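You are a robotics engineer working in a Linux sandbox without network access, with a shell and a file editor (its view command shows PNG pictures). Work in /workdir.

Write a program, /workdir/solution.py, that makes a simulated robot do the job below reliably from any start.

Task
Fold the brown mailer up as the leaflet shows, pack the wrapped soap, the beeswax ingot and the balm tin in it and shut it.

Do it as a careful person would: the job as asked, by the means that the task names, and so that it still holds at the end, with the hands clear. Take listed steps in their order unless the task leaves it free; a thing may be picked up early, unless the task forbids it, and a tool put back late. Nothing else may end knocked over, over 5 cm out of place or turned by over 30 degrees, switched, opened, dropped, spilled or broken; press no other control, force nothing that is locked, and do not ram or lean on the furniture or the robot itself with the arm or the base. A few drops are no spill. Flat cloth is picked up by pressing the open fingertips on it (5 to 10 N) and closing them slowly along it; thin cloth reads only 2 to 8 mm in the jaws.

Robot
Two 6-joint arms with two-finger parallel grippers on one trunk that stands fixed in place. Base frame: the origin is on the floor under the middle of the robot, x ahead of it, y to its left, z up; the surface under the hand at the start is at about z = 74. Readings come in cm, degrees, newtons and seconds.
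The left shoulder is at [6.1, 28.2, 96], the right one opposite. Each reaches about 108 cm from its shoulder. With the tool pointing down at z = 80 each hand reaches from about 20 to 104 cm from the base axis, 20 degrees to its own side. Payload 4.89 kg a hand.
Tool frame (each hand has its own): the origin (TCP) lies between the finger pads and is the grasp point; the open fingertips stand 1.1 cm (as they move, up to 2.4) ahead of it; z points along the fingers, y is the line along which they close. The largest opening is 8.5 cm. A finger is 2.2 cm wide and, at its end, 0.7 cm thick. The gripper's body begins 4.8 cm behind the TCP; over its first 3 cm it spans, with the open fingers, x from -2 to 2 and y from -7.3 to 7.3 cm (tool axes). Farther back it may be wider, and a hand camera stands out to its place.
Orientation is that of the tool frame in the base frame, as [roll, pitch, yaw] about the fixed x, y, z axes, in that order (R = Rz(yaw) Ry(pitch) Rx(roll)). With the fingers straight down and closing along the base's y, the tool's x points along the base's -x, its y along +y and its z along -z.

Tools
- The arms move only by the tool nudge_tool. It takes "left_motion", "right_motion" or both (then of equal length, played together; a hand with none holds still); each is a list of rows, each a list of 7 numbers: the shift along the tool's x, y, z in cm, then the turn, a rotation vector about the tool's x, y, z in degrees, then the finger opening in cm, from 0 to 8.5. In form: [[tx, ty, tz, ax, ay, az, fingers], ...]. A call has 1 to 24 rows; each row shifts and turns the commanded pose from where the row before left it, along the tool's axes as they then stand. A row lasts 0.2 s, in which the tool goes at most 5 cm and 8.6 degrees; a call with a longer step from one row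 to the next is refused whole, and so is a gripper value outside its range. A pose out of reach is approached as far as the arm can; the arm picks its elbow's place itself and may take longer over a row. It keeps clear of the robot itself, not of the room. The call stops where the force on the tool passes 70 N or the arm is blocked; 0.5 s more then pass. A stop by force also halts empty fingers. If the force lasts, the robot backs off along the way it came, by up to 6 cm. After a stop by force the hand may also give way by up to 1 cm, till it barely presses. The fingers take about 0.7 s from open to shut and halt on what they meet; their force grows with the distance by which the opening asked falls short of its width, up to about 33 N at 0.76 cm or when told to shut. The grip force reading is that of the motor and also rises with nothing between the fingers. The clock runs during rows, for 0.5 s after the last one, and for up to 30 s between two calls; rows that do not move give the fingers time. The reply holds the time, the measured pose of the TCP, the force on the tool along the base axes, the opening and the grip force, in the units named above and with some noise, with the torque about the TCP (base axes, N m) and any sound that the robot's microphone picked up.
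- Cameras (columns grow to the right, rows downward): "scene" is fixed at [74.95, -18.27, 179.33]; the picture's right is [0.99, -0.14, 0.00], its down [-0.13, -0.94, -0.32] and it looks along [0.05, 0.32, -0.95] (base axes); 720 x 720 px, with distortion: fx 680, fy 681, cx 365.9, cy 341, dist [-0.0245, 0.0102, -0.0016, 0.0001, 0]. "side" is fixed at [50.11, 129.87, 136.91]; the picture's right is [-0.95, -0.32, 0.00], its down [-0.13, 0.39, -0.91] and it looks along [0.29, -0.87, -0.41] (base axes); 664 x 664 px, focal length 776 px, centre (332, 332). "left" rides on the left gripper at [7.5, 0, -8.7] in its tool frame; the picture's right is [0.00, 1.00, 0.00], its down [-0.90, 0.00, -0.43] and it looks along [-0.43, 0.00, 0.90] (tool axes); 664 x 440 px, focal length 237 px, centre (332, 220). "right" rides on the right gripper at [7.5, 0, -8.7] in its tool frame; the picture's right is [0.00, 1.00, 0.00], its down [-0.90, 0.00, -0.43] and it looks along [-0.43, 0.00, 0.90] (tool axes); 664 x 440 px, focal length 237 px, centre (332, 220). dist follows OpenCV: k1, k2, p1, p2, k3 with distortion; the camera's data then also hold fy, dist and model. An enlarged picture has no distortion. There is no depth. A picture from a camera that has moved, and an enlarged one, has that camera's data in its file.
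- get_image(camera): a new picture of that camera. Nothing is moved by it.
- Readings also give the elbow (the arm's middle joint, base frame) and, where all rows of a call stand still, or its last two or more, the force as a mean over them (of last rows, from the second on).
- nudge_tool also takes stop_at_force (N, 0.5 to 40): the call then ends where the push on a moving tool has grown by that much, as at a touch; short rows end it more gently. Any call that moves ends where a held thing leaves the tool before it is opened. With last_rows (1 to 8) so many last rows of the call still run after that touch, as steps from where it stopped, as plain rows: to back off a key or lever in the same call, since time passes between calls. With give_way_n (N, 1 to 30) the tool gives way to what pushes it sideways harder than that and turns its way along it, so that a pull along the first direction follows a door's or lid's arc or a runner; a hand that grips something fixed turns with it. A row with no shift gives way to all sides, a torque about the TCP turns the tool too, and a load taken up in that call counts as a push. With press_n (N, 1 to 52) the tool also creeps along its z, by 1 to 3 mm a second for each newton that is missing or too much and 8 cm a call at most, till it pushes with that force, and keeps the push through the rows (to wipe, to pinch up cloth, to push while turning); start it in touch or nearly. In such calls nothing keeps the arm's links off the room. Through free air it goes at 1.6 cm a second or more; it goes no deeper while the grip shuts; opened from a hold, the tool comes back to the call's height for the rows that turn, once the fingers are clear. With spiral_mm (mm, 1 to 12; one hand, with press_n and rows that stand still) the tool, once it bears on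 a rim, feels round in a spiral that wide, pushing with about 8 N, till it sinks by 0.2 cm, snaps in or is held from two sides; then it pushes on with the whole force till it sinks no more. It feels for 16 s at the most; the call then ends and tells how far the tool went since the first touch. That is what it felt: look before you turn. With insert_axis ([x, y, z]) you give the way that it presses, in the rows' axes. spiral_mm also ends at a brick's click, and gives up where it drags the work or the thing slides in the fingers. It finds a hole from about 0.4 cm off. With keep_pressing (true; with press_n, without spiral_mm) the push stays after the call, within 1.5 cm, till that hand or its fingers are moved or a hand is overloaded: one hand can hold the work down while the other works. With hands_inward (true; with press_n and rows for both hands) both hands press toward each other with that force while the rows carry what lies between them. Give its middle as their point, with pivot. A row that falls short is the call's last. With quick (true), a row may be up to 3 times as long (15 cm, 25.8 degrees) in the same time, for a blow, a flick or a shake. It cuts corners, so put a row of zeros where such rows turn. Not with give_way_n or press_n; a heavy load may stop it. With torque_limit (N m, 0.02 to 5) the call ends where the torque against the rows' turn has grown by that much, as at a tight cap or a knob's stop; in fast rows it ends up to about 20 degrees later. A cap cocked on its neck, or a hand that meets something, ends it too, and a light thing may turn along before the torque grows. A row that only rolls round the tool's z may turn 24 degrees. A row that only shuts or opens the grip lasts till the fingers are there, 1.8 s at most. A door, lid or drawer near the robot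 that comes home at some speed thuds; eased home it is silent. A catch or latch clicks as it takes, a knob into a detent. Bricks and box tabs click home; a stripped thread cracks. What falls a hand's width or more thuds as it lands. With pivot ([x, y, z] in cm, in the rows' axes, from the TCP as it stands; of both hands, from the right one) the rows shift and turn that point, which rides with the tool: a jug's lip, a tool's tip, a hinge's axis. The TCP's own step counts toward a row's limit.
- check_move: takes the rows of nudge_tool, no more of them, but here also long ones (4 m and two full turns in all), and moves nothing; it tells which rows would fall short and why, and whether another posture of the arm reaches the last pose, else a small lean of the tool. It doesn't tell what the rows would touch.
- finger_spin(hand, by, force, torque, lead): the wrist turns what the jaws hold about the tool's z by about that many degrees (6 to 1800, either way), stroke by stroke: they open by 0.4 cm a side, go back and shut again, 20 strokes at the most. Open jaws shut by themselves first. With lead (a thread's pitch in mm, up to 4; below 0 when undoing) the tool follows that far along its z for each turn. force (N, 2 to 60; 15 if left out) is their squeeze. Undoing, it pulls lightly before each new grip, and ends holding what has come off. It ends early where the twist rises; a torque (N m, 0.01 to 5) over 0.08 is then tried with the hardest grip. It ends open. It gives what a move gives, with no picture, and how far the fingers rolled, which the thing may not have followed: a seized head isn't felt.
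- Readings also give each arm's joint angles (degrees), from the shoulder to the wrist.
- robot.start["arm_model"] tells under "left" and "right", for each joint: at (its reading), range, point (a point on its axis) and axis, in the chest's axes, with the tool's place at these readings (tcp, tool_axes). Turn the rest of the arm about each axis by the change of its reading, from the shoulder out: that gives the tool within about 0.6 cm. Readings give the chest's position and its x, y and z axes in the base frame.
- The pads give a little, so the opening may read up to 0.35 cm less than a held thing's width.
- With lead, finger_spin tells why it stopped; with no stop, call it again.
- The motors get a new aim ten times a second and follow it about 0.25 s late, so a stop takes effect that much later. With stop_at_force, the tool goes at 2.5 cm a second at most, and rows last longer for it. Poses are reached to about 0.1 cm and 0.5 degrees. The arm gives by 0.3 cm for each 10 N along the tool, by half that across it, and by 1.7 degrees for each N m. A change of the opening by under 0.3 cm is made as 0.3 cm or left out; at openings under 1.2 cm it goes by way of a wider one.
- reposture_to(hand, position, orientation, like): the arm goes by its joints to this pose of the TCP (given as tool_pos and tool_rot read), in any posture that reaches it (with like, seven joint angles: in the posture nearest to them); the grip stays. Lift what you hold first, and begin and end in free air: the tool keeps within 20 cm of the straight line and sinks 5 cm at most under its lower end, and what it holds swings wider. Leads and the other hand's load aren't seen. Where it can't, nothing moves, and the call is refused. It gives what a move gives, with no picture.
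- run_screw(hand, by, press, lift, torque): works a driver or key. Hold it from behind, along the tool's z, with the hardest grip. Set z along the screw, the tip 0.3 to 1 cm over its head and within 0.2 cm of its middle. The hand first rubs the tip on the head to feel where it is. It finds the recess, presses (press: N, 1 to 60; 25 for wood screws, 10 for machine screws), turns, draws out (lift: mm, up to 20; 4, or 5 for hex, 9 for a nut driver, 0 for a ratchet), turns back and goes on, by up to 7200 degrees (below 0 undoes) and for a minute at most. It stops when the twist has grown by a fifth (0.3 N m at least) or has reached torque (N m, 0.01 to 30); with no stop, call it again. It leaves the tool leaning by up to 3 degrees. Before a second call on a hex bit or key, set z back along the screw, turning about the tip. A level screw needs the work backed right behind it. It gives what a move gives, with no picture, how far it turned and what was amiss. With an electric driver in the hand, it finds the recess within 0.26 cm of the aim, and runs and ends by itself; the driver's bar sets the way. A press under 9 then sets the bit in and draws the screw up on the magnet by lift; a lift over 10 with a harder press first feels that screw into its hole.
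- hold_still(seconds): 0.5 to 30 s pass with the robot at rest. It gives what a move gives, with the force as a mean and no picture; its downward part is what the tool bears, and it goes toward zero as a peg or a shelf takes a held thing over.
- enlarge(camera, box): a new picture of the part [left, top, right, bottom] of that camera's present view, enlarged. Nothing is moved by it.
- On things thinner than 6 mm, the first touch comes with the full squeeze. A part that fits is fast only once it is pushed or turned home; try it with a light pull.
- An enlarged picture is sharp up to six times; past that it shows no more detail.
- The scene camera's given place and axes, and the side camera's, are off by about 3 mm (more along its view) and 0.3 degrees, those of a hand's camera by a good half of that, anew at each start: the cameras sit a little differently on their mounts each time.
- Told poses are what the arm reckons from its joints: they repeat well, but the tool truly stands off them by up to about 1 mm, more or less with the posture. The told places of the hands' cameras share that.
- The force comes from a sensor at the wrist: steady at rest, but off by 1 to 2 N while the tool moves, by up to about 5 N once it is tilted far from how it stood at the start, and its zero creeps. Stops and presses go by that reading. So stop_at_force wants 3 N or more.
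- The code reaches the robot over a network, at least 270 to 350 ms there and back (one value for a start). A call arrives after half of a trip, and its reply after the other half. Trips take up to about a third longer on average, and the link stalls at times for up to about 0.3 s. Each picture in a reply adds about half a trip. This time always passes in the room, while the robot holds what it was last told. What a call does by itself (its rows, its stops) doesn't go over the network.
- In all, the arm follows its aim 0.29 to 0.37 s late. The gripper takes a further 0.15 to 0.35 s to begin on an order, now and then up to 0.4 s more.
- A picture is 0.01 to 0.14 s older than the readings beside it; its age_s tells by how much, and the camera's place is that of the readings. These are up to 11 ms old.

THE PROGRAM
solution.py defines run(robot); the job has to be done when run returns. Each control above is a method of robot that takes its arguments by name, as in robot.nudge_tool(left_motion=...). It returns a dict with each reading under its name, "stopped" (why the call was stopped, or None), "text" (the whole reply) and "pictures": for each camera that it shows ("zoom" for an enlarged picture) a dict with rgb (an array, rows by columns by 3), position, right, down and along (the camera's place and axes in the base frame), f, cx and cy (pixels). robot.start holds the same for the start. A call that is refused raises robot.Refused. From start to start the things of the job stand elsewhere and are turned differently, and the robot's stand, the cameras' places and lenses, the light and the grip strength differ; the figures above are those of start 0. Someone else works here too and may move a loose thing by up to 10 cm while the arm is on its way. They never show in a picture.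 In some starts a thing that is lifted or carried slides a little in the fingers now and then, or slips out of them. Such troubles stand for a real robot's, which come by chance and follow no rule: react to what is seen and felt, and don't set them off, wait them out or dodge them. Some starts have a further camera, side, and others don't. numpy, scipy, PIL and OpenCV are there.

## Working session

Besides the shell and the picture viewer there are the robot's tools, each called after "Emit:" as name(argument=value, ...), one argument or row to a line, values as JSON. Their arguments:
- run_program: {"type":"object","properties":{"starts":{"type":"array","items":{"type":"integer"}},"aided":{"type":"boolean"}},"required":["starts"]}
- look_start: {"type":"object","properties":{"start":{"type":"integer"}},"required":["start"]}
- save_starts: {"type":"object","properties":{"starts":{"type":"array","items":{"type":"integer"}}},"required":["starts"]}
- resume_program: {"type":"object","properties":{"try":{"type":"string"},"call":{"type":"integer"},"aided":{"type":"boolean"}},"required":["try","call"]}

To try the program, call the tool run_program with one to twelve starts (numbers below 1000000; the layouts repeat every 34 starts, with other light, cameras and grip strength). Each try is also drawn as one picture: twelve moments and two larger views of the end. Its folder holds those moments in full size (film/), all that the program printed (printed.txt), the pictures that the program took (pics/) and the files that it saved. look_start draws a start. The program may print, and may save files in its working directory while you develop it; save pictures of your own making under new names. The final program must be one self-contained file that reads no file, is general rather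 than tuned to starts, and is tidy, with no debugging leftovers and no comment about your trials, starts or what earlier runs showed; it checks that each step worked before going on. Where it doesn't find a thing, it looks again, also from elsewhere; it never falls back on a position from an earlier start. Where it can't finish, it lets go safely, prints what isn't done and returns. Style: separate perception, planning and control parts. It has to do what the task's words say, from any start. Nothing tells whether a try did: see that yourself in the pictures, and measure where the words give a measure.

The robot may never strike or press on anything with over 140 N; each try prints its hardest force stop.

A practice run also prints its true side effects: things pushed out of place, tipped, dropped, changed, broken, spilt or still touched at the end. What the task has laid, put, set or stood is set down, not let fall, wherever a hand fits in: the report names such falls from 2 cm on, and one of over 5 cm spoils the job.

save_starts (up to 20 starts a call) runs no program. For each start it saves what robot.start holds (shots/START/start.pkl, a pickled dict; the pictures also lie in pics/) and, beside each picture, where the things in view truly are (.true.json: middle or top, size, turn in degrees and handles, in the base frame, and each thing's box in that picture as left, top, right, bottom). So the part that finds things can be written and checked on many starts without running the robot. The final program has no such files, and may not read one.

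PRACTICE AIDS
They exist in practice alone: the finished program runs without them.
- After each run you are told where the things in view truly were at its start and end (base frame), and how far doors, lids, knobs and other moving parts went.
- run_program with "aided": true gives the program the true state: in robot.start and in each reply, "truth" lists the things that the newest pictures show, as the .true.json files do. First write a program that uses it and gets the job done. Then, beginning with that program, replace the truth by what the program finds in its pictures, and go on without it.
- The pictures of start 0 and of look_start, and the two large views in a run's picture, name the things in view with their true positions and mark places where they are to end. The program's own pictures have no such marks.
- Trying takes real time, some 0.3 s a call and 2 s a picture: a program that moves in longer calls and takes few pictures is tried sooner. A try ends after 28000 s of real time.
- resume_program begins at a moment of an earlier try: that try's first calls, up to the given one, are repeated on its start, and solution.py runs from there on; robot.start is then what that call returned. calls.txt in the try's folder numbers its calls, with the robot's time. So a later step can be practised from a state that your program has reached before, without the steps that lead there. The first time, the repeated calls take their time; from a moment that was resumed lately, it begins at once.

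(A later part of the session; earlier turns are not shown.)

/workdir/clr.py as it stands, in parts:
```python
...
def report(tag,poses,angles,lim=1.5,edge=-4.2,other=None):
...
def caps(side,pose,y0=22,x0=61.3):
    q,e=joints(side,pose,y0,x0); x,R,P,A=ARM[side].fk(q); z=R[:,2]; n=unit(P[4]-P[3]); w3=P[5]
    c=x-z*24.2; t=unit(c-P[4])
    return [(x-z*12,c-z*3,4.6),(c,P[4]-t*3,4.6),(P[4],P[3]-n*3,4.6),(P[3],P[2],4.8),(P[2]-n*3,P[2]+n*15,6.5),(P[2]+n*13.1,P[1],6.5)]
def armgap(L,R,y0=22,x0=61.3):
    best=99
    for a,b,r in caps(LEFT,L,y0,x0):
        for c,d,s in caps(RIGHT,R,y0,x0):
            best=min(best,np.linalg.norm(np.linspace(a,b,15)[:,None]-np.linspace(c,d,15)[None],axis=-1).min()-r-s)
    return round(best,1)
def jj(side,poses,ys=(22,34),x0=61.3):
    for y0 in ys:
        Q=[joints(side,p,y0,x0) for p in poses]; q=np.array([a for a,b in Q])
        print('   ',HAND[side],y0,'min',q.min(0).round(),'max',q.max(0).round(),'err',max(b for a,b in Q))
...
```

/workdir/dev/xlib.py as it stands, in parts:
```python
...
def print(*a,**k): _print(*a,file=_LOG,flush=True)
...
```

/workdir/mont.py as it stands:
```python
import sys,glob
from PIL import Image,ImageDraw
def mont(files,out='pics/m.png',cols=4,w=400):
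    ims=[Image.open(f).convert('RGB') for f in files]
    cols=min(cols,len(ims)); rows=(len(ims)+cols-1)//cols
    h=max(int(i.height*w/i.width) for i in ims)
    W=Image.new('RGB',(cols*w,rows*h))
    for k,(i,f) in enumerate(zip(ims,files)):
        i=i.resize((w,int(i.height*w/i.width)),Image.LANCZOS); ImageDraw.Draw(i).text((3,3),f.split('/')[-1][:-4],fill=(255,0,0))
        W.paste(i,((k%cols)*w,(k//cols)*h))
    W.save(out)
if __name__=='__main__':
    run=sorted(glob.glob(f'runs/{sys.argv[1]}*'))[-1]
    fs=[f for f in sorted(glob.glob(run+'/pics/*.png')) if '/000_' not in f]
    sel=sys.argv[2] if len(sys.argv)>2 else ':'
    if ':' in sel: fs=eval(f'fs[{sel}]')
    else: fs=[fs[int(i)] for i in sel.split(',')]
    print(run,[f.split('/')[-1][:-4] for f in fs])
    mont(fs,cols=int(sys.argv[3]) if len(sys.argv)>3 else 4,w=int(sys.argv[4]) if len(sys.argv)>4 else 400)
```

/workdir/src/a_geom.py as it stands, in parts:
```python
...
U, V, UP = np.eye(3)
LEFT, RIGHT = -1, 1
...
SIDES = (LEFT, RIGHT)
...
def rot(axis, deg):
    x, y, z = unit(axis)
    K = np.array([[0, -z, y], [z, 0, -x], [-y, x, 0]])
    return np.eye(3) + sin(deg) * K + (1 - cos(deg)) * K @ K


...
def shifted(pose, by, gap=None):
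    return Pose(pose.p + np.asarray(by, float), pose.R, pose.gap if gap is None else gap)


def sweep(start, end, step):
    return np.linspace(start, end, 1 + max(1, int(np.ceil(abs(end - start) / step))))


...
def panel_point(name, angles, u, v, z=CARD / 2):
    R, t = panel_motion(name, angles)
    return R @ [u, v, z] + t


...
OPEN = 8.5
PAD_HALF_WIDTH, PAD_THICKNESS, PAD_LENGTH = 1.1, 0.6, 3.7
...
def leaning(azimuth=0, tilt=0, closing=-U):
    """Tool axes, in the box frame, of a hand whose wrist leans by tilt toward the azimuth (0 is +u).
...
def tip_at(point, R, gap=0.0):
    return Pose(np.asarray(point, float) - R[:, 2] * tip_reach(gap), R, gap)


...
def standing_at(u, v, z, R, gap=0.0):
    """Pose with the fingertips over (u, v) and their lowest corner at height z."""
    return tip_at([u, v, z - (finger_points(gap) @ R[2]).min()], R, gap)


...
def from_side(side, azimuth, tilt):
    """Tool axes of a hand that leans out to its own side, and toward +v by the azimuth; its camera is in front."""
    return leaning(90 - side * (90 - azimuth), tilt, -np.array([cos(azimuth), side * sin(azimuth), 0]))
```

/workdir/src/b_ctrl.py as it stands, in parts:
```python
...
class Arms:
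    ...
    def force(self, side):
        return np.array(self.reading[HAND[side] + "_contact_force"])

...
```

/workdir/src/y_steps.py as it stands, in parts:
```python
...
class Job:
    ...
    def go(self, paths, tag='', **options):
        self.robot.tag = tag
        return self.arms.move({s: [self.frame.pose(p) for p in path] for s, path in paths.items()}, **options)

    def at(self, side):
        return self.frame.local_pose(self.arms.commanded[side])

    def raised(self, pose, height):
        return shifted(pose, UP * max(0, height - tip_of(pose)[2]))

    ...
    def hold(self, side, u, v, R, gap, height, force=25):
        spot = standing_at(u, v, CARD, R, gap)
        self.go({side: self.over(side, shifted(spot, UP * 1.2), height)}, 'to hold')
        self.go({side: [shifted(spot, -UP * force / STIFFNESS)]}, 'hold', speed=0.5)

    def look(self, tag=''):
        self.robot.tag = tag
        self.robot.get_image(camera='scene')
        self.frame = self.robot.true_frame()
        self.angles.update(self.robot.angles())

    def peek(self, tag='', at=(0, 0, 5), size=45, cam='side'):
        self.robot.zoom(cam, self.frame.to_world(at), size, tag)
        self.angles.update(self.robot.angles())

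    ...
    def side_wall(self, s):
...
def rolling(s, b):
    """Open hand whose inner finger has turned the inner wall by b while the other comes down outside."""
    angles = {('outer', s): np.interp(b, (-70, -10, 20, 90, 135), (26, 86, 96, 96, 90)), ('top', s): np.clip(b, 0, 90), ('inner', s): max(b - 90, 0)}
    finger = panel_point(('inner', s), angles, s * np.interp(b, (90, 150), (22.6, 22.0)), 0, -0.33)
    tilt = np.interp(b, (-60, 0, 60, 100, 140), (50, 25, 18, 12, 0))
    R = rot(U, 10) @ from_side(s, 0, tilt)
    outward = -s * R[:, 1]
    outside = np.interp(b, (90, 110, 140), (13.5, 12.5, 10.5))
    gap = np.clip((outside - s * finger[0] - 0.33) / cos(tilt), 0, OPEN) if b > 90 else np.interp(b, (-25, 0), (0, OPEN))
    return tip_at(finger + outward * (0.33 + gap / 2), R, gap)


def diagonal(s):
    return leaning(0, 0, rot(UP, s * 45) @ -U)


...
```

Emit:
resume_program(
  try="024_start33",
  call=74,
  aided=true,
)

```text
start 33: the program ran to its end; ended at 257 s after 32 calls; force stops 0; side effects: none; picture: runs/025_start33/film.png
truly, at the start (base frame, cm): brown mailer middle [73.3, 28.8, 74.1], turned -97.0 degrees; wrapped soap middle [89.6, -13.8, 75.8], turned -15.0 degrees; brown mailer inside top [73.7, 28.8, 74.3], turned -97.0 degrees; beeswax ingot middle [87.5, -21.7, 75.7], turned -15.0 degrees; balm tin middle [85.5, -29.7, 75.7], turned -15.0 degrees; brown mailer front wall middle [63.6, 30.0, 74.1], turned to 0.0 degrees (shut 90.0, open 0.0); brown mailer right front ear middle [62.2, 17.2, 74.1], turned to -0.0 degrees (shut 90.0, open 0.0); brown mailer right outer wall middle [71.7, 15.2, 74.1], turned to 0.0 degrees (shut 90.0, open 0.0); brown mailer right wall top middle [71.3, 11.5, 74.1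], turned to 0.0 degrees (shut 90.0, open 0.0); brown mailer back wall middle [83.0, 27.7, 74.1], turned to -0.0 degrees (shut 90.0, open 0.0); brown mailer right inner wall middle [70.8, 7.8, 74.1], turned to 0.0 degrees (shut 90.0, open 0.0); brown mailer left front ear middle [65.2, 42.8, 74.1], turned to -0.0 degrees (shut 90.0, open 0.0); brown mailer right back ear middle [81.4, 14.9, 74.1], turned to 0.0 degrees (shut 90.0, open 0.0); brown mailer left outer wall middle [74.9, 42.5, 74.1], turned to 0.0 degrees (shut 90.0, open 0.0); brown mailer left wall top middle [75.3, 46.2, 74.1], turned to 0.0 degrees (shut 90.0, open 0.0); brown mailer left back ear middle [84.4, 40.5, 74.1], turned to 0.0 degrees (shut 90.0, open 0.0)
truly, at the end (base frame, cm): brown mailer middle [58.1, 20.8, 74.1], turned -90.0 degrees; wrapped soap middle [89.6, -13.8, 75.8], turned -15.0 degrees; brown mailer inside top [58.5, 20.8, 74.3], turned -90.0 degrees; beeswax ingot middle [87.5, -21.7, 75.7], turned -15.0 degrees; balm tin middle [85.5, -29.7, 75.7], turned -15.0 degrees; brown mailer left inner wall middle [58.1, 32.5, 82.2], turned to 64.6 degrees (shut 90.0, open 0.0); brown mailer left lid wing middle [69.0, 32.6, 86.5], turned to 0.0 degrees (shut 90.0, open 0.0); brown mailer left wall top middle [58.1, 35.2, 80.0], turned to 27.9 degrees (shut 90.0, open 0.0); brown mailer left back ear middle [62.9, 31.2, 78.2], turned to 82.6 degrees (shut 90.0, open 0.0); brown mailer right lid wing middle [69.1, 9.1, 86.5], turned to 0.0 degrees (shut 90.0, open 0.0); brown mailer right back ear middle [63.0, 10.4, 78.2], turned to 81.8 degrees (shut 90.0, open 0.0); brown mailer right front ear middle [53.8, 10.5, 78.0], turned to 83.6 degrees (shut 90.0, open 0.0); brown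 mailer left outer wall middle [58.1, 33.2, 76.9], turned to 53.4 degrees (shut 90.0, open 0.0); brown mailer left front ear middle [53.8, 31.0, 78.0], turned to 84.7 degrees (shut 90.0, open 0.0); brown mailer lid middle [69.0, 20.8, 86.4], turned to -0.3 degrees (shut 90.0, open 0.0); brown mailer right wall top middle [58.2, 3.3, 74.2], turned to 0.9 degrees (shut 90.0, open 0.0)
truly, parts that move: brown mailer front wall turns from 90 (shut) to 0 (open) degrees: 0 at the start, -1.9 to 138.2 on the way, 76.6 at the end; brown mailer right front ear turns from 90 (shut) to 0 (open) degrees: -0 at the start, -6.8 to 143.4 on the way, 83.6 at the end; brown mailer right outer wall turns from 90 (shut) to 0 (open) degrees: 0 at the start, 0 to 0.7 on the way, 0.7 at the end; brown mailer right wall top turns from 90 (shut) to 0 (open) degrees: 0 at the start, -0.7 to 1 on the way, 0.9 at the end; brown mailer back wall turns from 90 (shut) to 0 (open) degrees: -0 at the start, -0.8 to 138.8 on the way, 75.9 at the end; brown mailer right inner wall turns from 90 (shut) to 0 (open) degrees: 0 at the start, 0 to 1.1 on the way, 1.1 at the end; brown mailer left front ear turns from 90 (shut) to 0 (open) degrees: -0 at the start, -6.8 to 143.4 on the way, 84.7 at the end; brown mailer right back ear turns from 90 (shut) to 0 (open) degrees: 0 at the start, -6.4 to 140.4 on the way, 81.8 at the end
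```

```bash
cd /workdir; ./lg 025 +1 235 | sed 's/LOOK [a-z]* //; s/ R[a-z]*=[-0-9.]*//g'; python3 mont.py 025 1:-1 4 440
```

```text
/workdir/runs/025_start33
[1] resume ([61.2, 21.9, 74.1], -91.0, 0) Lfear=84.6
[2] out t=200.9 | l [-26.05 -5.88 12.09] F[0.4 0.5 0.5] g0.0 p-42
[3] to hold t=205.9 | r [ 3.51 -0.08 1.55] F[-0.3 -0.1 0.5] g7.0 p38
[4] hold t=208.9 | r [ 3.52 -0.03 0.15] F[ 8.6 -9.5 33.8] g7.36 p38
[5] under strip t=212.1 | l [-22.96 -5.84 -2.21] F[ 0.2 -0.1 0.1] g0.0 p-46 | r [ 3.5 -0. 0.15] F[ 8.1 -9.2 33.4] g7.36 p38
[6] lift strip t=216.4 | l [-10.85 -5.17 12.4 ] F[-1.2 0.5 0.1] g0.0 p-20 | r [3.47 0.03 0.15] F[ 6.8 -7.8 33. ] g7.36 p38
[7] ([61.3, 22.0, 74.1], -91.0, 0) Linner=5.0 front=76.0 back=72.9 Ltop=5.6 Lfear=88.7 Louter=87.0 Lbear=88.5
[8] strip up ([61.3, 22.0, 74.1], -91.0, 0) Linner=5.0 front=76.0 back=72.9 Ltop=5.6 Lfear=88.7 Louter=87.0 Lbear=88.5
[9] ease strip t=219.9 | l [-22.85 -5.25 8.03] F[0.9 0.3 0.5] g0.0 p-43 | r [3.47 0.03 0.14] F[ 7. -7.7 32.5] g7.36 p38
[10] strip free ([61.3, 22.0, 74.1], -91.0, 0) front=76.0 back=72.9 Linner=1.3 Ltop=1.3 Lfear=84.7 Lbear=82.7 Louter=42.5
[11] to middle t=224.7 | l [-14.23 0.35 11. ] F[-0.9 0.4 0. ] g5.12 p-22 | r [ 3.51 -0.05 0.14] F[ 5.7 -6.4 32.6] g7.36 p38
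[12] ([61.3, 22.0, 74.1], -91.0, 0) Linner=3.7 Ltop=4.2 front=76.0 back=72.9 Louter=83.0 Lfear=87.5 Lbear=87.1
[13] push 40 t=228.4 | l [-10.37 0.38 9.55] F[-1.6 0.8 1.5] g8.57 p-14 | r [ 3.5 -0.04 0.14] F[ 5.2 -6.2 32.4] g7.36 p38
[14] ([61.3, 22.0, 74.1], -91.0, 0) Ltop=27.6 Linner=13.4 Louter=94.3 Lbear=104.2 front=76.0 Lfear=107.3 back=72.9
[15] push 70 t=231.4 | l [-8.79 0.33 7.56] F[-1. 1. 2.6] g8.6 p-11 | r [ 3.49 -0.03 0.14] F[ 4.9 -5.7 32.1] g7.36 p38
[16] ([61.3, 22.0, 74.1], -91.0, 0) Ltop=52.3 Linner=17.9 Louter=94.4 Lbear=106.9 Lfear=108.0 front=76.0 back=73.3
[17] holder away t=233.2 stopped in row 3 (right hand): the held thing left the tool; the commanded pose is now the measured one | r [ 3.64 -0.19 7.07] F[-1. -0.7 -0.4] g6.89 p38
[18] t=235.5 | r [18.04 -2.97 11.97] F[-0. 0.1 0.1] g4.96 p30
[19] push 95 t=238.0 | l [-8.79 0.35 5.71] F[-0.5 1.2 4.4] g8.57 p-9
[20] ([61.4, 21.6, 74.1], -90.0, 0) Ltop=40.5 Louter=93.8 Linner=58.1 Lfear=105.3 Lbear=102.7 front=75.9 back=73.2
[21] push 120 t=241.0 | l [-8.71 0.24 5.05] F[ 1.6 -0.1 10.4] g6.33 p-6
[22] ([61.4, 21.6, 74.1], -90.0, 0) Ltop=25.3 Linner=94.3 Louter=91.6 Lfear=95.8 Lbear=94.8 front=75.8 back=73.2
[23] push 145 t=244.0 | l [-8.63 0.23 4.99] F[ 3.1 -1.6 27.8] g3.95 p-3
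[24] ([61.5, 22.1, 74.1], -90.0, 0) Ltop=21.5 Linner=106.7 Louter=89.4 Lfear=89.7 Lbear=89.4 front=75.8 back=74.0
[25] push 165 t=246.8 | l [-8.96 0.26 4.7 ] F[11.7 -1. 35.6] g3.75 p-4
[26] ([61.5, 22.3, 74.1], -91.0, 0) Ltop=24.0 Linner=108.7 Louter=89.4 Lfear=89.5 Lbear=89.4 front=76.1 back=75.1
[27] squeeze t=249.0 | l [-9.08 0.24 4.53] F[ 9.1 -1.8 31.8] g3.64 p-3
[28] ([61.4, 22.3, 74.1], -91.0, 0) Ltop=26.7 Linner=109.3 Louter=89.4 Lfear=89.4 Lbear=89.4 front=76.6 back=75.9
[29] release t=253.6 stopped in row 7 (left hand): the held thing left the tool; the commanded pose is now the measured one | l [-9.46 0.09 13.1 ] F[ 0.5 0. -0.3] g3.05 p-3
[30] t=255.6 | l [-9.41 0.02 13.16] F[ 0.3 0.1 -0.3] g3.0 p-3
[31] ([58.1, 20.8, 74.1], -90.0, 0) Linner=64.6 Ltop=27.9 Lbear=82.6 Louter=53.4 Lfear=84.7
[32] ([58.1, 20.8, 74.1], -90.0, 0) Linner=64.6 Ltop=27.9 Lbear=82.6 Louter=53.4 Lfear=84.7
runs/025_start33 ['099_scene', '106_side', '107_zoom', '109_scene', '111_zoom', '113_zoom', '115_zoom', '120_zoom', '122_zoom', '124_zoom', '127_zoom', '129_zoom', '132_zoom']
```

View /workdir/pics/m.png

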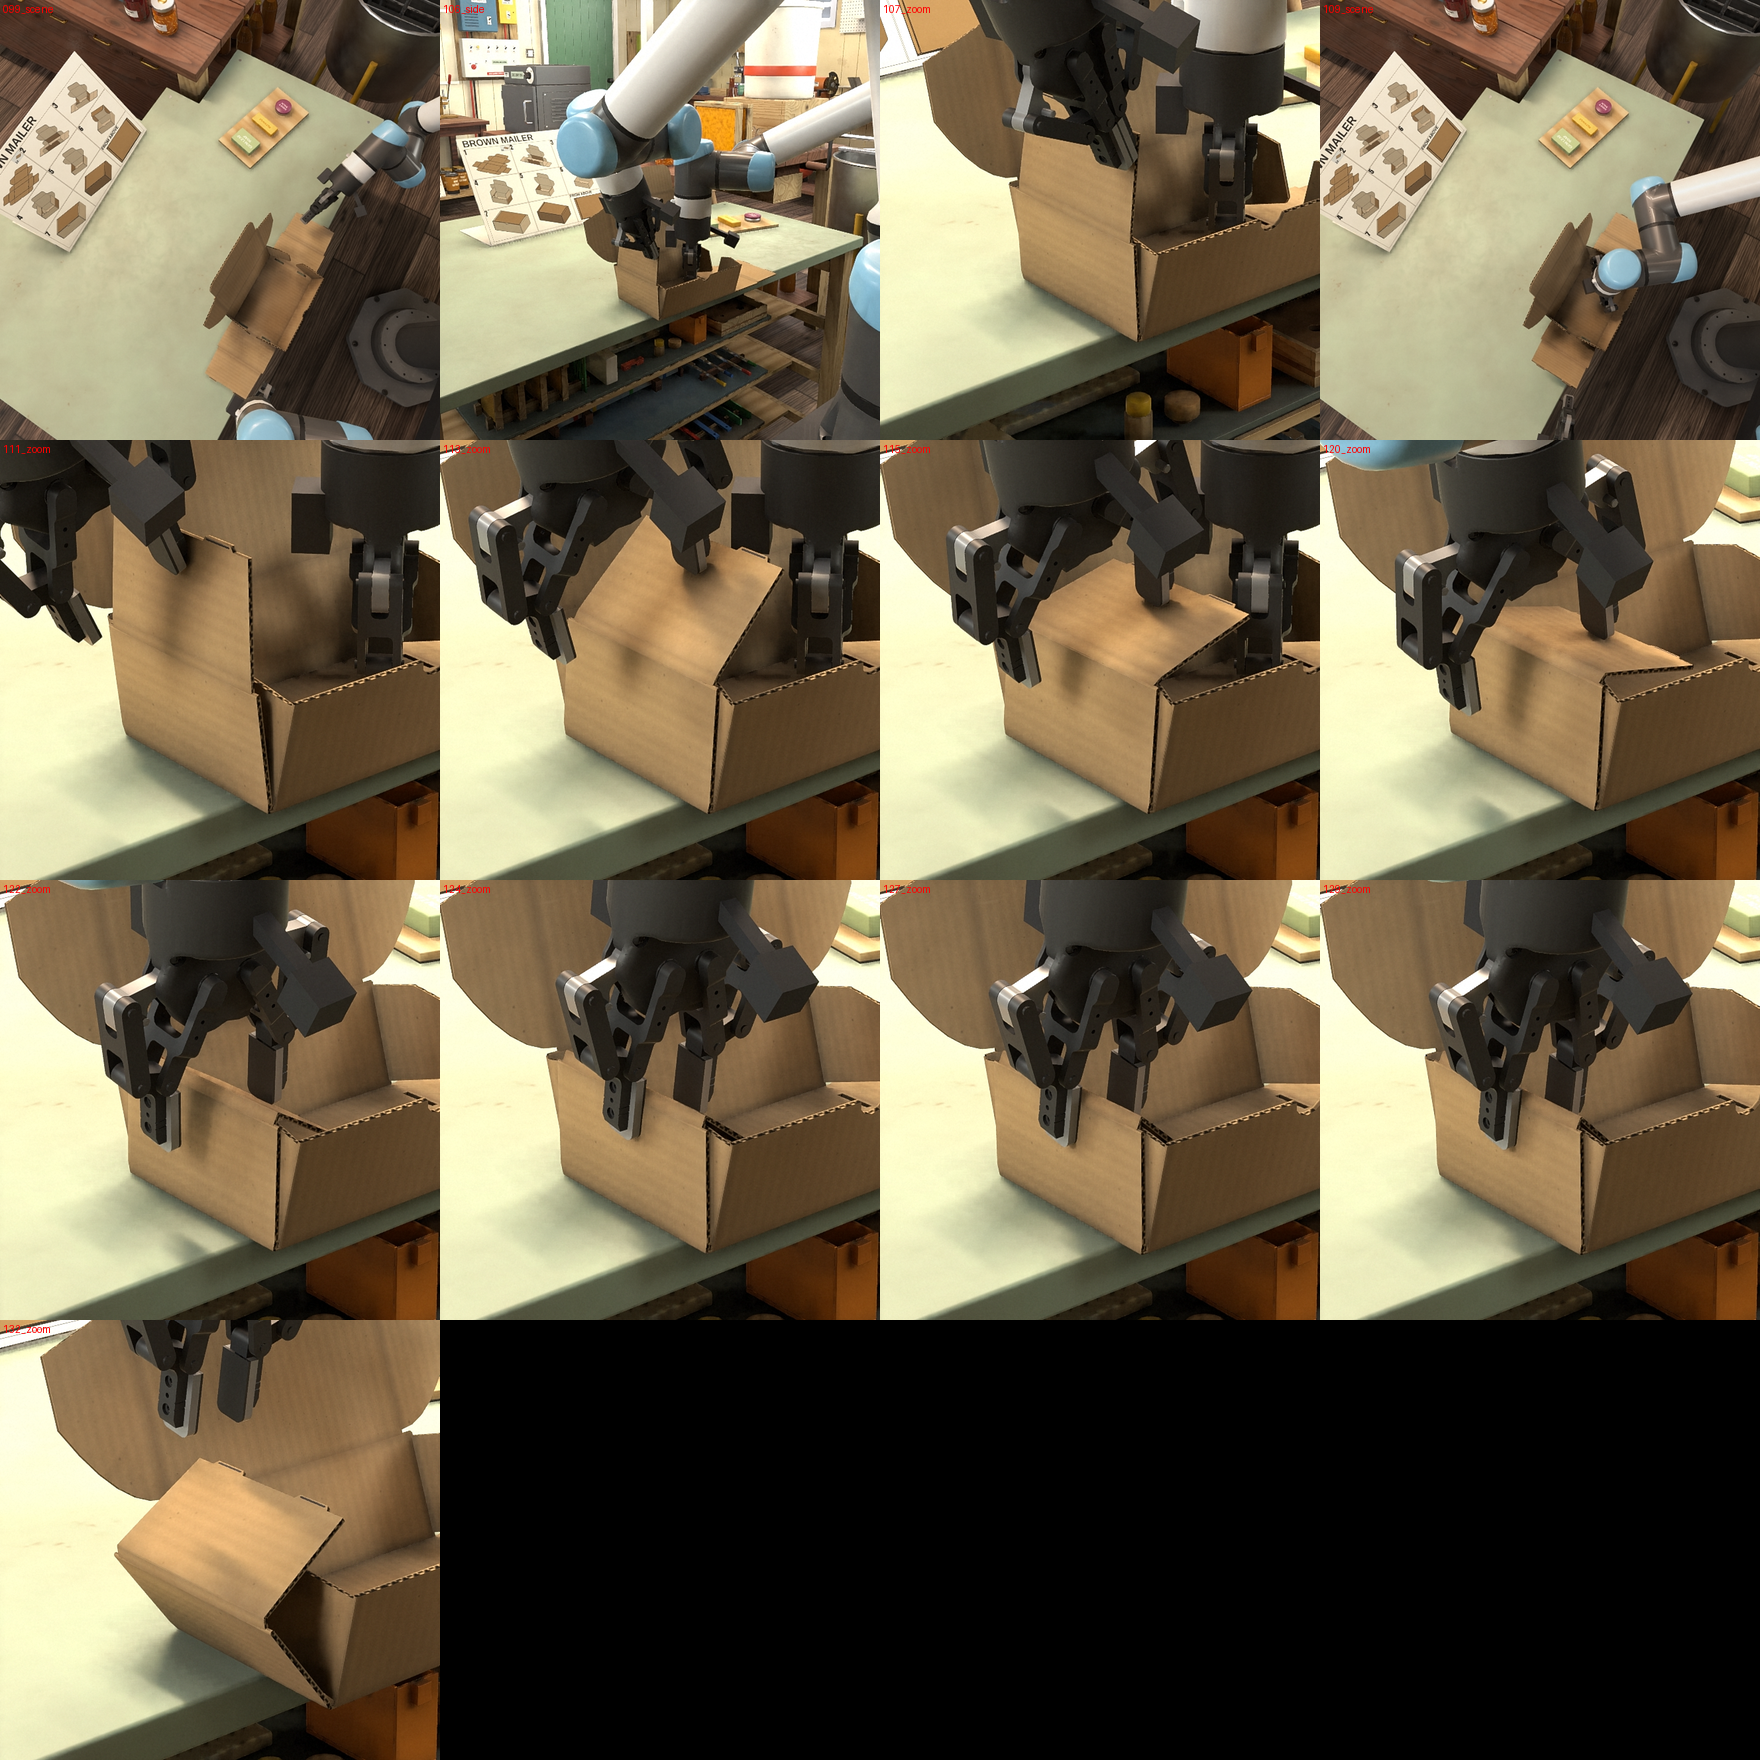

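```bash
cd /workdir; cat > /tmp/t.py <<'EOF'
exec(open('/workdir/clr.py').read())
def ear_press(s,w,tilt,az,over=0.9):
    R=leaning(90-s*(90-az),tilt,rot(UP,s*az)@(-s*V))
    c=panel_point(('back ear',s),{'back':w,('back ear',s):86},s*13.3,12.8)
    gap=np.clip(2*c[1]-1.0,0,OPEN)
    return tip_at(np.array([s*10.3,0,c[2]])+R[:,2]*over+R[:,0]*1.1,R,gap)
for s in SIDES:
 for tilt in (60,70,80):
  for az in (0,-12):
    W=sweep(74,90,4); P=[ear_press(s,w,tilt,az) for w in W]
    A=[{'front':w,'back':w,**{(e,k):86 for e in ('front ear','back ear') for k in SIDES}} for w in W]
    report(f'{s} {tilt} {az} x={P[0].R[:,0]}',P,A,lim=3); jj(s,P[:1],x0=61)
    print('    lowest', [round(min(a[2],b[2])-r-74,1) for a,b,r in caps(s,P[-1])])
EOF
python3 /tmp/t.py
```

```text
-1 60 0 x=[-0.5  0.  -0.9] pad-Lback ear -0.1@2; pad-Lfront ear -0.1@2; link-Lwing 1.1@4; link-Lfront ear 1.2@1; link-Lback ear 1.2@1; cam-Linner 1.5@4; cam-table 1.8@4; body-Lwing 2.3@4; pad-front 2.5@1; pad-back 2.5@1; link-back 2.9@4; link-front 3.0@4; pad-lid 3.0@1
    left 22 min [ -26.   35.  110.  108.   39. -134.] max [ -26.   35.  110.  108.   39. -134.] err 0.0
    left 34 min [ -37.   38.  102.   94.   46. -146.] max [ -37.   38.  102.   94.   46. -146.] err 0.0
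    lowest [np.float64(7.6), np.float64(13.7), np.float64(19.8), np.float64(19.6), np.float64(50.0), np.float64(15.5)]
-1 60 -12 x=[-0.5 -0.1 -0.9] pad-Lfront ear -0.1@1; pad-Lback ear -0.1@4; link-Lfront ear 0.3@0; cam-Linner 1.5@4; cam-table 1.8@4; link-Lback ear 1.9@4; link-front 2.2@1; link-Lwing 2.3@4; pad-front 2.5@1; pad-back 2.8@2
    left 22 min [ -28.   33.  120.  128.   34. -120.] max [ -28.   33.  120.  128.   34. -120.] err 0.0
    left 34 min [ -39.   35.  111.  108.   39. -135.] max [ -39.   35.  111.  108.   39. -135.] err 0.0
    lowest [np.float64(7.6), np.float64(13.7), np.float64(18.1), np.float64(17.9), np.float64(51.0), np.float64(15.5)]
-1 70 0 x=[-0.3  0.  -0.9] cam-table -0.4@4; pad-Lback ear -0.1@1; pad-Lfront ear -0.1@1; cam-Linner -0.1@4; link-Lback ear 1.2@1; link-Lfront ear 1.2@1; link-Lwing 1.6@3; pad-front 2.5@1; pad-back 2.5@1; link-back 3.0@2; link-front 3.0@2; pad-lid 3.0@2
    left 22 min [ -28.   39.  107.   94.   34. -147.] max [ -28.   39.  107.   94.   34. -147.] err 0.0
    left 34 min [ -38.   43.   97.   81.   42. -156.] max [ -38.   43.   97.   81.   42. -156.] err 0.0
    lowest [np.float64(5.4), np.float64(9.6), np.float64(17.5), np.float64(17.3), np.float64(48.0), np.float64(15.5)]
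-1 70 -12 x=[-0.3 -0.1 -0.9] cam-table -0.4@4; pad-Lfront ear -0.1@2; pad-Lback ear -0.1@3; cam-Linner -0.1@4; link-Lfront ear 0.2@0; link-Lback ear 1.9@4; link-front 2.2@1; pad-front 2.5@1; cam-Ltop 2.7@0; link-Lwing 2.8@4; pad-back 2.8@1
    left 22 min [ -30.   36.  118.  114.   26. -133.] max [ -30.   36.  118.  114.   26. -133.] err 0.0
    left 34 min [ -40.   39.  107.   94.   34. -148.] max [ -40.   39.  107.   94.   34. -148.] err 0.0
    lowest [np.float64(5.4), np.float64(9.6), np.float64(16.2), np.float64(16.0), np.float64(49.4), np.float64(15.5)]
-1 80 0 x=[-0.2  0.  -1. ] cam-table -2.4@4; pad-Lfront ear -0.1@4; pad-Lback ear -0.1@4; cam-Linner -0.1@4; link-Lback ear 1.2@0; link-Lfront ear 1.2@0; cam-Ltop 1.8@0; link-Lwing 1.9@1; pad-front 2.5@1; pad-back 2.5@1; cam-Louter 2.5@0; link-front 2.9@1; link-back 2.9@1; pad-lid 3.0@2; pad-Lwing 3.0@2
    left 22 min [ -28.   45.  101.   76.   30. -162.] max [ -28.   45.  101.   76.   30. -162.] err 0.0
    left 34 min [ -38.   49.   92.   66.   40. -168.] max [ -38.   49.   92.   66.   40. -168.] err 0.0
    lowest [np.float64(3.2), np.float64(5.3), np.float64(14.7), np.float64(14.5), np.float64(45.2), np.float64(15.5)]
-1 80 -12 x=[-0.2 -0.  -1. ] cam-table -2.4@4; pad-Lback ear -0.1@4; pad-Lfront ear -0.1@0; cam-Linner -0.1@4; link-Lfront ear 0.1@0; cam-Ltop 1.2@0; cam-Louter 1.8@0; link-Lback ear 1.9@4; link-front 2.0@1; pad-front 2.4@1; pad-back 2.6@1; pad-Lwing 3.0@2
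    left 22 min [ -31.   41.  113.   92.   21. -153.] max [ -31.   41.  113.   92.   21. -153.] err 0.0
    left 34 min [ -41.   44.  102.   76.   31. -163.] max [ -41.   44.  102.   76.   31. -163.] err 0.0
    lowest [np.float64(3.2), np.float64(5.3), np.float64(14.1), np.float64(13.9), np.float64(47.3), np.float64(15.5)]
1 60 0 x=[ 0.5  0.  -0.9] pad-Rfront ear -0.1@2; pad-Rback ear -0.1@2; link-Rwing 1.1@3; link-Rfront ear 1.2@1; link-Rback ear 1.2@1; cam-Rinner 1.5@4; cam-table 1.8@4; body-Rwing 2.3@4; pad-front 2.5@1; pad-back 2.5@1; link-back 2.9@4; link-front 3.0@4; pad-lid 3.0@1
    right 22 min [ 18.  53.  97. 178.  35. -57.] max [ 18.  53.  97. 178.  35. -57.] err 0.0
    right 34 min [ 28.  61.  81. 180.  40. -44.] max [ 28.  61.  81. 180.  40. -44.] err 0.0
    lowest [np.float64(7.6), np.float64(7.8), np.float64(9.1), np.float64(8.9), np.float64(41.3), np.float64(15.5)]
1 60 -12 x=[ 0.5 -0.1 -0.9] pad-Rfront ear -0.1@1; pad-Rback ear -0.1@4; link-Rfront ear 0.3@0; cam-Rinner 1.5@4; cam-table 1.8@4; link-Rback ear 1.9@4; link-Rwing 2.2@4; link-front 2.2@1; pad-front 2.5@1; pad-back 2.8@2
    right 22 min [ 20.  54. 101. 197.  43. -39.] max [ 20.  54. 101. 197.  43. -39.] err 0.0
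    right 34 min [ 30.  60.  85. 194.  50. -29.] max [ 30.  60.  85. 194.  50. -29.] err 0.0
    lowest [np.float64(7.6), np.float64(5.0), np.float64(7.0), np.float64(6.8), np.float64(40.7), np.float64(15.5)]
1 70 0 x=[ 0.3  0.  -0.9] cam-table -0.4@4; pad-Rfront ear -0.1@1; pad-Rback ear -0.1@1; cam-Rinner -0.1@4; link-Rfront ear 1.2@1; link-Rback ear 1.2@1; link-Rwing 1.6@3; pad-front 2.5@1; pad-back 2.5@1; link-front 3.0@2; link-back 3.0@2; pad-lid 3.0@2
    right 22 min [ 17.  59.  95. 192.  26. -49.] max [ 17.  59.  95. 192.  26. -49.] err 0.0
    right 34 min [ 27.  67.  78. 195.  33. -34.] max [ 27.  67.  78. 195.  33. -34.] err 0.0
    lowest [np.float64(5.4), np.float64(1.8), np.float64(3.6), np.float64(3.4), np.float64(37.2), np.float64(15.5)]
1 70 -12 x=[ 0.3 -0.1 -0.9] cam-table -0.4@4; pad-Rfront ear -0.1@2; pad-Rback ear -0.1@3; cam-Rinner -0.1@4; link-Rfront ear 0.2@0; link-Rback ear 1.9@4; link-front 2.2@1; pad-front 2.5@1; cam-Rtop 2.7@0; link-Rwing 2.7@4; pad-back 2.8@1; pad-Rwing 3.0@1
    right 22 min [ 18.  61.  98. 213.  36. -30.] max [ 18.  61.  98. 213.  36. -30.] err 0.0
    right 34 min [ 29.  66.  82. 209.  45. -22.] max [ 29.  66.  82. 209.  45. -22.] err 0.0
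    lowest [np.float64(5.4), np.float64(-0.9), np.float64(1.5), np.float64(1.3), np.float64(36.3), np.float64(15.5)]
1 80 0 x=[ 0.2  0.  -1. ] cam-table -2.4@4; pad-Rfront ear -0.1@4; pad-Rback ear -0.1@4; cam-Rinner -0.1@4; link-Rfront ear 1.2@0; link-Rback ear 1.2@0; cam-Rtop 1.8@0; link-Rwing 1.9@1; pad-front 2.5@1; pad-back 2.5@1; cam-Router 2.5@0; link-front 2.9@1; link-back 2.9@1; pad-lid 3.0@2; pad-Rwing 3.0@2
    right 22 min [ 16.  68.  88. 213.  19. -32.] max [ 16.  68.  88. 213.  19. -32.] err 0.0
    right 34 min [ 26.  75.  70. 212.  28. -20.] max [ 26.  75.  70. 212.  28. -20.] err 0.0
    lowest [np.float64(3.2), np.float64(-5.4), np.float64(-3.0), np.float64(-3.2), np.float64(31.1), np.float64(15.5)]
1 80 -12 x=[ 0.2 -0.  -1. ] cam-table -2.4@4; pad-Rback ear -0.1@4; pad-Rfront ear -0.1@0; cam-Rinner -0.1@4; link-Rfront ear 0.1@0; cam-Rtop 1.2@0; cam-Router 1.8@0; link-Rback ear 1.9@4; link-front 2.0@1; pad-front 2.4@1; pad-back 2.6@1; pad-Rwing 3.0@2
    right 22 min [ 18.  68.  91. 230.  31. -17.] max [ 18.  68.  91. 230.  31. -17.] err 0.0
    right 34 min [ 28.  73.  75. 223.  41. -12.] max [ 28.  73.  75. 223.  41. -12.] err 0.0
    lowest [np.float64(3.2), np.float64(-6.9), np.float64(-4.1), np.float64(-4.3), np.float64(30.9), np.float64(15.5)]
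```

```bash
cd /workdir; cat >> src/y_steps.py <<'EOF'


def on_ears(s, z, gap):
    """Hand that lies across both ears of a side, its fingers' lower edges at height z over them."""
    R = leaning(90 - s * 94, 72, rot(UP, -s * 4) @ (s * V))
    return tip_at(np.array([s * 10.4, 0, z]) + R[:, 2] * 1.1 + R[:, 0] * PAD_HALF_WIDTH, R, gap)
EOF
cat > src/e15.py <<'EOF'
def main(j):
    r=j.robot; j.look('resume'); s=RIGHT
    j.go({s: [tip_at((s * 26, -6, 12), from_side(s, -20, 40),0)]}, 'out')
    j.hold(-s,-s*3.5,0,diagonal(-s),7,12,45)
    j.side_wall(s)
    j.go({s:[shifted(rolling(s,-60),(s*2,0,0))]+[rolling(s,b) for b in sweep(-60,60,5)]},'to middle')
    j.peek('', (0,0,6),34)
    j.go({-s:[j.raised(j.at(-s),10),tip_at((-s*16,-4,12),leaning(180,30),OPEN),shifted(on_ears(-s,10,OPEN),(-s*6,-2,0)),on_ears(-s,9,OPEN),on_ears(-s,7.8,OPEN)]},'holder to ears')
    j.peek('', (0,0,6),34)
    for z,g in ((7.0,8.5),(6.85,7.5),(6.6,6.5),(6.35,5.5),(6.25,5.0)):
        j.go({-s:[on_ears(-s,z,g)]*3},'press',speed=.3)
        j.peek('', (0,0,6),34)
    for b0,b1 in ((60,95),(95,120),(120,145),(145,165),(165,180)):
        if np.linalg.norm(j.arms.force(s))>30: break
        j.go({s:[rolling(s,b) for b in sweep(b0,b1,6)]+[rolling(s,b1)]*2},f'push {b1}')
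        j.peek('', (0,0,6),34)
    j.go({s:[j.at(s)._replace(gap=0)]*4},'squeeze')
    j.peek('', (0,0,6),34)
    j.look()
EOF
./mk e15; cat > /tmp/t.py <<'EOF'
exec(open('/workdir/clr.py').read())
exec(open('/workdir/src/y_steps.py').read())
s=LEFT
P=[on_ears(s,7.2,8.5),on_ears(s,6.85,7.5),on_ears(s,6.55,5.2)]
A=[{'front':w,'back':w,**{(e,k):86 for e in ('front ear','back ear') for k in SIDES}} for w in (74,84,90)]
report(f'x={P[0].R[:,0]}',P,A,lim=3,other=rolling(RIGHT,60)); jj(s,P[:1],x0=61)
for b in (-10,30,60,90,120,150,180):
  report(b,[rolling(RIGHT,b)],[{'back':90,'front':90}],lim=3)
print(armgap(P[0],rolling(RIGHT,60)),armgap(P[0],rolling(RIGHT,150)),armgap(standing_at(-3.5,0,.3,diagonal(LEFT),7),rolling(RIGHT,60)))
EOF
python3 /tmp/t.py
```

```text
x=[0.3 0.  1. ] pad-Lback ear -0.1@1; pad-Lfront ear -0.1@2; link-Lwing 0.7@1; link-Lfront ear 0.9@0; link-Lback ear 1.4@2; link-front 2.3@1; pad-back 2.4@1; pad-lid 2.5@1; pad-Lwing 2.5@1; pad-front 2.5@1; link-back 2.7@1; body-Lwing 2.9@2
    left 22 min [-28.  37. 110.  95.  30.  35.] max [-28.  37. 110.  95.  30.  35.] err 0.0
    left 34 min [-38.  40. 100.  80.  38.  24.] max [-38.  40. 100.  80.  38.  24.] err 0.0
-10 
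30 
60 conn-Rwing 1.7@0; conn-lid 2.2@0; conn-flap 2.6@0
90 conn-Rwing 1.3@0; conn-lid 1.5@0; conn-flap 2.2@0
120 conn-Rwing 1.6@0; conn-lid 1.7@0; conn-flap 2.2@0
150 conn-lid 1.8@0; conn-Rwing 1.8@0; conn-flap 2.4@0
180 conn-lid 1.8@0; conn-Rwing 1.8@0; pad-floor 2.3@0; pad-Router 2.3@0; conn-flap 2.5@0; pad-table 2.6@0
26.5 21.8 7.6
```

```bash
cd /workdir; sed -i 's/R = leaning(90 - s \* 94, 72, rot/R = leaning(90 - s * 94, 78, rot/; s/R\[:, 2\] \* 1.1 + R\[:, 0\] \* PAD_HALF_WIDTH/R[:, 2] * 0.8 + R[:, 0] * PAD_HALF_WIDTH/; s/R = rot(U, 10) @ from_side(s, 0, tilt)/R = rot(U, 15) @ from_side(s, 0, tilt)/' src/y_steps.py; python3 /tmp/t.py; ./mk e15
```

```text
x=[0.2 0.  1. ] pad-Lback ear -0.1@1; pad-Lfront ear -0.1@2; link-Lwing 1.1@1; link-Lfront ear 1.1@0; link-Lback ear 1.6@2; pad-back 2.4@1; link-front 2.4@1; pad-Lwing 2.5@1; pad-front 2.5@1; pad-lid 2.5@1; link-back 3.0@1
    left 22 min [-29.  40. 106.  83.  27.  24.] max [-29.  40. 106.  83.  27.  24.] err 0.0
    left 34 min [-39.  44.  97.  70.  37.  16.] max [-39.  44.  97.  70.  37.  16.] err 0.0
-10 
30 
60 conn-Rwing 2.5@0; conn-lid 2.8@0
90 conn-Rwing 2.2@0; conn-lid 2.4@0
120 conn-Rwing 2.6@0; conn-lid 2.7@0
150 conn-lid 2.9@0; conn-Rwing 2.9@0; pad-floor 3.0@0; pad-Router 3.0@0
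180 pad-floor 2.2@0; pad-Router 2.2@0; pad-table 2.5@0; conn-lid 2.9@0; conn-Rwing 2.9@0
27.5 22.8 7.8
```

Emit:
resume_program(
  try="024_start33",
  call=74,
  aided=true,
)

```text
start 33: the program ran to its end; ended at 265 s after 39 calls; force stops 0; side effects: order box left front ear is still touched; order box left back ear is still touched; order box right side is still touched; order box right inner is still touched; picture: runs/026_start33/film.png
truly, at the start (base frame, cm): brown mailer middle [73.3, 28.8, 74.1], turned -97.0 degrees; wrapped soap middle [89.6, -13.8, 75.8], turned -15.0 degrees; brown mailer inside top [73.7, 28.8, 74.3], turned -97.0 degrees; beeswax ingot middle [87.5, -21.7, 75.7], turned -15.0 degrees; balm tin middle [85.5, -29.7, 75.7], turned -15.0 degrees; brown mailer front wall middle [63.6, 30.0, 74.1], turned to 0.0 degrees (shut 90.0, open 0.0); brown mailer right front ear middle [62.2, 17.2, 74.1], turned to -0.0 degrees (shut 90.0, open 0.0); brown mailer right outer wall middle [71.7, 15.2, 74.1], turned to 0.0 degrees (shut 90.0, open 0.0); brown mailer right wall top middle [71.3, 11.5, 74.1], turned to 0.0 degrees (shut 90.0, open 0.0); brown mailer back wall middle [83.0, 27.7, 74.1], turned to -0.0 degrees (shut 90.0, open 0.0); brown mailer right inner wall middle [70.8, 7.8, 74.1], turned to 0.0 degrees (shut 90.0, open 0.0); brown mailer left front ear middle [65.2, 42.8, 74.1], turned to -0.0 degrees (shut 90.0, open 0.0); brown mailer right back ear middle [81.4, 14.9, 74.1], turned to 0.0 degrees (shut 90.0, open 0.0); brown mailer left outer wall middle [74.9, 42.5, 74.1], turned to 0.0 degrees (shut 90.0, open 0.0); brown mailer left wall top middle [75.3, 46.2, 74.1], turned to 0.0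 degrees (shut 90.0, open 0.0); brown mailer left back ear middle [84.4, 40.5, 74.1], turned to 0.0 degrees (shut 90.0, open 0.0)
truly, at the end (base frame, cm): brown mailer middle [61.4, 21.7, 74.1], turned -90.0 degrees; wrapped soap middle [89.6, -13.8, 75.8], turned -15.0 degrees; brown mailer inside top [61.8, 21.7, 74.3], turned -90.0 degrees; beeswax ingot middle [87.5, -21.7, 75.7], turned -15.0 degrees; balm tin middle [85.5, -29.7, 75.7], turned -15.0 degrees; brown mailer right wall top middle [61.3, 11.6, 81.0], turned to 87.9 degrees (shut 90.0, open 0.0); brown mailer right inner wall middle [61.4, 12.8, 77.8], turned to 77.7 degrees (shut 90.0, open 0.0); brown mailer right outer wall middle [61.3, 11.3, 77.6], turned to 89.1 degrees (shut 90.0, open 0.0); brown mailer right front ear middle [57.6, 11.7, 77.6], turned to 89.5 degrees (shut 90.0, open 0.0); brown mailer right back ear middle [65.0, 11.7, 77.6], turned to 89.5 degrees (shut 90.0, open 0.0); brown mailer left front ear middle [57.6, 32.7, 77.6], turned to 70.5 degrees (shut 90.0, open 0.0); brown mailer left back ear middle [65.3, 32.4, 77.6], turned to 74.2 degrees (shut 90.0, open 0.0); brown mailer left outer wall middle [61.5, 35.5, 74.2], turned to 0.1 degrees (shut 90.0, open 0.0); brown mailer left lid wing middle [68.5, 33.4, 87.3], turned to 0.0 degrees (shut 90.0, open 0.0); brown mailer left wall top middle [61.6, 39.2, 74.2], turned to 0.0 degrees (shut 90.0, open 0.0); brown mailer right lid wing middle [68.3, 9.9, 87.3], turned to 0.0 degrees (shut 90.0, open 0.0)
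truly, parts that move: brown mailer front wall turns from 90 (shut) to 0 (open) degrees: 0 at the start, 0 to 76 on the way, 75.9 at the end; brown mailer right front ear turns from 90 (shut) to 0 (open) degrees: -0 at the start, -0 to 107.6 on the way, 89.5 at the end; brown mailer right outer wall turns from 90 (shut) to 0 (open) degrees: 0 at the start, 0 to 94.3 on the way, 89.1 at the end; brown mailer right wall top turns from 90 (shut) to 0 (open) degrees: 0 at the start, -0.5 to 98.1 on the way, 87.9 at the end; brown mailer back wall turns from 90 (shut) to 0 (open) degrees: -0 at the start, -0 to 72.9 on the way, 72.9 at the end; brown mailer right inner wall turns from 90 (shut) to 0 (open) degrees: 0 at the start, 0 to 77.7 on the way, 77.7 at the end; brown mailer left front ear turns from 90 (shut) to 0 (open) degrees: -0 at the start, -0 to 84.6 on the way, 70.5 at the end; brown mailer right back ear turns from 90 (shut) to 0 (open) degrees: 0 at the start, 0 to 105.2 on the way, 89.5 at the end
```

```bash
cd /workdir; ./lg 026 +1 255 | sed 's/LOOK [a-z]* //; s/ L\(top\|inner\|outer\)=[-0-9.]*//g' | tail -n +6; python3 mont.py 026 5,7,9,11,13,14,15,16,17 3 540
```

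```text
[5] under strip t=209.9 | l [-3.63 0.14 0.18] F[-2.7 -8.6 41.1] g7.67 p3 | r [22.85 -5.51 -2.19] F[0.5 1.3 0.7] g0.0 p8
[6] lift strip t=215.2 | l [-3.61 0.17 0.18] F[ -3.7 -10.2 45.4] g7.59 p3 | r [11.29 -4.93 12.48] F[1.1 0.9 0.2] g0.0 p28
[7] ([61.3, 21.9, 74.1], -91.0, 0) Rinner=4.9 Lfear=84.6 front=76.0 back=72.9 Lbear=82.6 Rtop=5.5 Rfear=88.1 Router=84.9 Rbear=87.8
[8] strip up ([61.3, 21.9, 74.1], -91.0, 0) Rinner=4.9 front=76.0 Lfear=84.6 back=72.9 Lbear=82.6 Rtop=5.5 Rfear=88.1 Router=85.0 Rbear=87.8
[9] ease strip t=218.6 | l [-3.6 0.2 0.2] F[-4.1 -8.6 43.4] g7.56 p3 | r [23.13 -4.93 7.73] F[0.4 1.3 0.9] g0.0 p10
[10] strip free ([61.3, 21.9, 74.1], -91.0, 0) front=76.0 Lfear=84.6 back=72.9 Lbear=82.6 Rinner=1.3 Rtop=1.3 Rfear=84.1 Router=42.9 Rbear=82.3
[11] to middle t=224.8 | l [-3.59 0.12 0.19] F[-2.2 -6.4 42.7] g7.56 p3 | r [10.38 0.31 9.65] F[2.1 0.7 1.7] g8.51 p31
[12] t=226.5 | l [-3.59 0.12 0.19] F[-2. -6.8 42.2] g7.56 p3 | r [9.22 0.27 8.4 ] F[1.5 1.1 1.8] g8.51 p32
[13] ([61.3, 21.9, 74.1], -91.0, 0) Rtop=46.8 Rinner=13.5 Router=94.3 Rfear=107.6 Rbear=105.1 front=75.9 Lfear=84.6 back=72.9 Lbear=82.6
[14] holder to ears t=228.3 stopped in row 3 (left hand): the held thing left the tool; the commanded pose is now the measured one | l [-3.57 -0.07 6.96] F[-1.2 0.3 0.2] g7.03 p3
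[15] t=234.9 | l [-9.48 0.03 8.74] F[ 0.3 -0.1 -0.1] g8.51 p-28
[16] ([61.4, 22.3, 74.1], -91.0, 0) Rtop=50.8 Rinner=10.9 Router=92.8 Lfear=84.4 Lbear=82.4 Rfear=101.3 Rbear=102.9
[17] press t=237.3 | l [-9.47 0.06 8.04] F[ 0.3 -0.5 4.6] g8.51 p-28
[18] ([61.4, 22.3, 74.1], -91.0, 0) Rtop=50.8 Rinner=10.7 Router=92.9 Lfear=84.4 Lbear=82.4 Rfear=101.4 Rbear=103.0
[19] press t=239.5 | l [-9.51 0.1 7.88] F[ 0. -0.8 5.8] g7.53 p-29
[20] ([61.4, 22.3, 74.1], -91.0, 0) Rtop=51.2 Rinner=10.7 Router=92.7 Lfear=81.7 Lbear=81.9 Rbear=101.2 Rfear=101.5
[21] press t=241.7 | l [-9.47 0.12 7.71] F[1.6 0.5 6.6] g6.52 p-29
[22] ([61.4, 22.3, 74.2], -91.0, 0) Rtop=52.3 Rinner=10.6 Router=92.1 Lfear=80.5 Lbear=81.8 Rbear=101.1 Rfear=101.8
[23] press t=243.8 | l [-9.51 0.11 7.5 ] F[1.2 0.4 6.4] g5.49 p-29
[24] ([61.4, 22.3, 74.2], -91.0, 0) Rtop=54.3 Rinner=10.6 Lfear=79.3 Router=90.7 Lbear=81.5 Rbear=94.6 Rfear=94.9
[25] press t=246.5 | l [-9.47 0.1 7.31] F[-0.9 0.1 5.9] g4.87 p-29
[26] ([61.4, 22.3, 74.1], -91.0, 0) Rtop=55.3 Rinner=10.3 Lfear=77.2 Lbear=80.9 Router=90.4 Rbear=90.0 Rfear=90.0
[27] push 95 t=249.7 | l [-9.46 0.1 7.32] F[-1.1 -0. 5.8] g4.87 p-29 | r [8.79 0.2 5.58] F[ 0.6 -0.2 2. ] g8.51 p34
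[28] ([61.4, 22.3, 74.1], -91.0, 0) Rtop=88.8 Rinner=10.1 Router=89.7 Rfear=89.6 Rbear=89.6 Lfear=77.3 Lbear=81.1
[29] push 120 t=252.6 | l [-9.46 0.11 7.32] F[-0.9 0.3 6.5] g4.87 p-29 | r [8.79 0.07 4.76] F[-1.4 1. 2.9] g6.27 p36
[30] ([61.4, 22.3, 74.1], -91.0, 0) Rtop=97.2 Rinner=22.3 Router=88.2 Rfear=89.4 Rbear=89.4 Lfear=76.8 Lbear=80.8
[31] push 145 t=255.6 | l [-9.47 0.11 7.34] F[-0.4 0.1 6.3] g4.93 p-29 | r [ 8.84 -0.08 3.86] F[-1.4 -0.5 3.3] g3.39 p38
[32] ([61.4, 22.1, 74.1], -91.0, 0) Rtop=97.9 Rinner=45.5 Router=88.8 Rfear=89.8 Rbear=89.4 Lfear=75.2 Lbear=78.7
[33] push 165 t=258.4 | l [-9.47 0.1 7.34] F[-0.3 -0. 6.6] g4.93 p-29 | r [ 9.37 -0.01 3.32] F[-3.7 0.5 5.3] g2.13 p38
[34] ([61.4, 22.0, 74.1], -91.0, 0) Rtop=98.1 Rinner=63.6 Router=89.2 Rfear=89.5 Rbear=89.5 Lfear=74.8 Lbear=78.4
[35] push 180 t=261.0 | l [-9.45 0.09 7.33] F[ 0.6 -0.2 5.8] g4.93 p-29 | r [ 9.77 -0.03 3.33] F[-6.7 -0.5 9.6] g1.99 p37
[36] ([61.4, 21.7, 74.1], -90.0, 0) Rtop=90.7 Rinner=73.6 Router=89.1 Rfear=89.5 Rbear=89.5 Lfear=70.7 Lbear=74.4
[37] squeeze t=263.9 | l [-9.45 0.08 7.32] F[ 0.5 -0.5 5.5] g4.93 p-29 | r [ 9.81 -0.03 3.34] F[-4.3 -2.1 9.7] g1.93 p37
[38] ([61.4, 21.7, 74.1], -90.0, 0) Rtop=88.2 Rinner=77.3 Router=89.1 Rfear=89.5 Rbear=89.5 Lfear=70.5 Lbear=74.2
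[39] ([61.4, 21.7, 74.1], -90.0, 0) Rtop=88.0 Rinner=77.5 Router=89.1 Rfear=89.5 Rbear=89.5 Lfear=70.5 Lbear=74.2
runs/026_start33 ['113_zoom', '119_zoom', '123_zoom', '127_zoom', '132_zoom', '134_zoom', '136_zoom', '138_zoom', '141_zoom']
```

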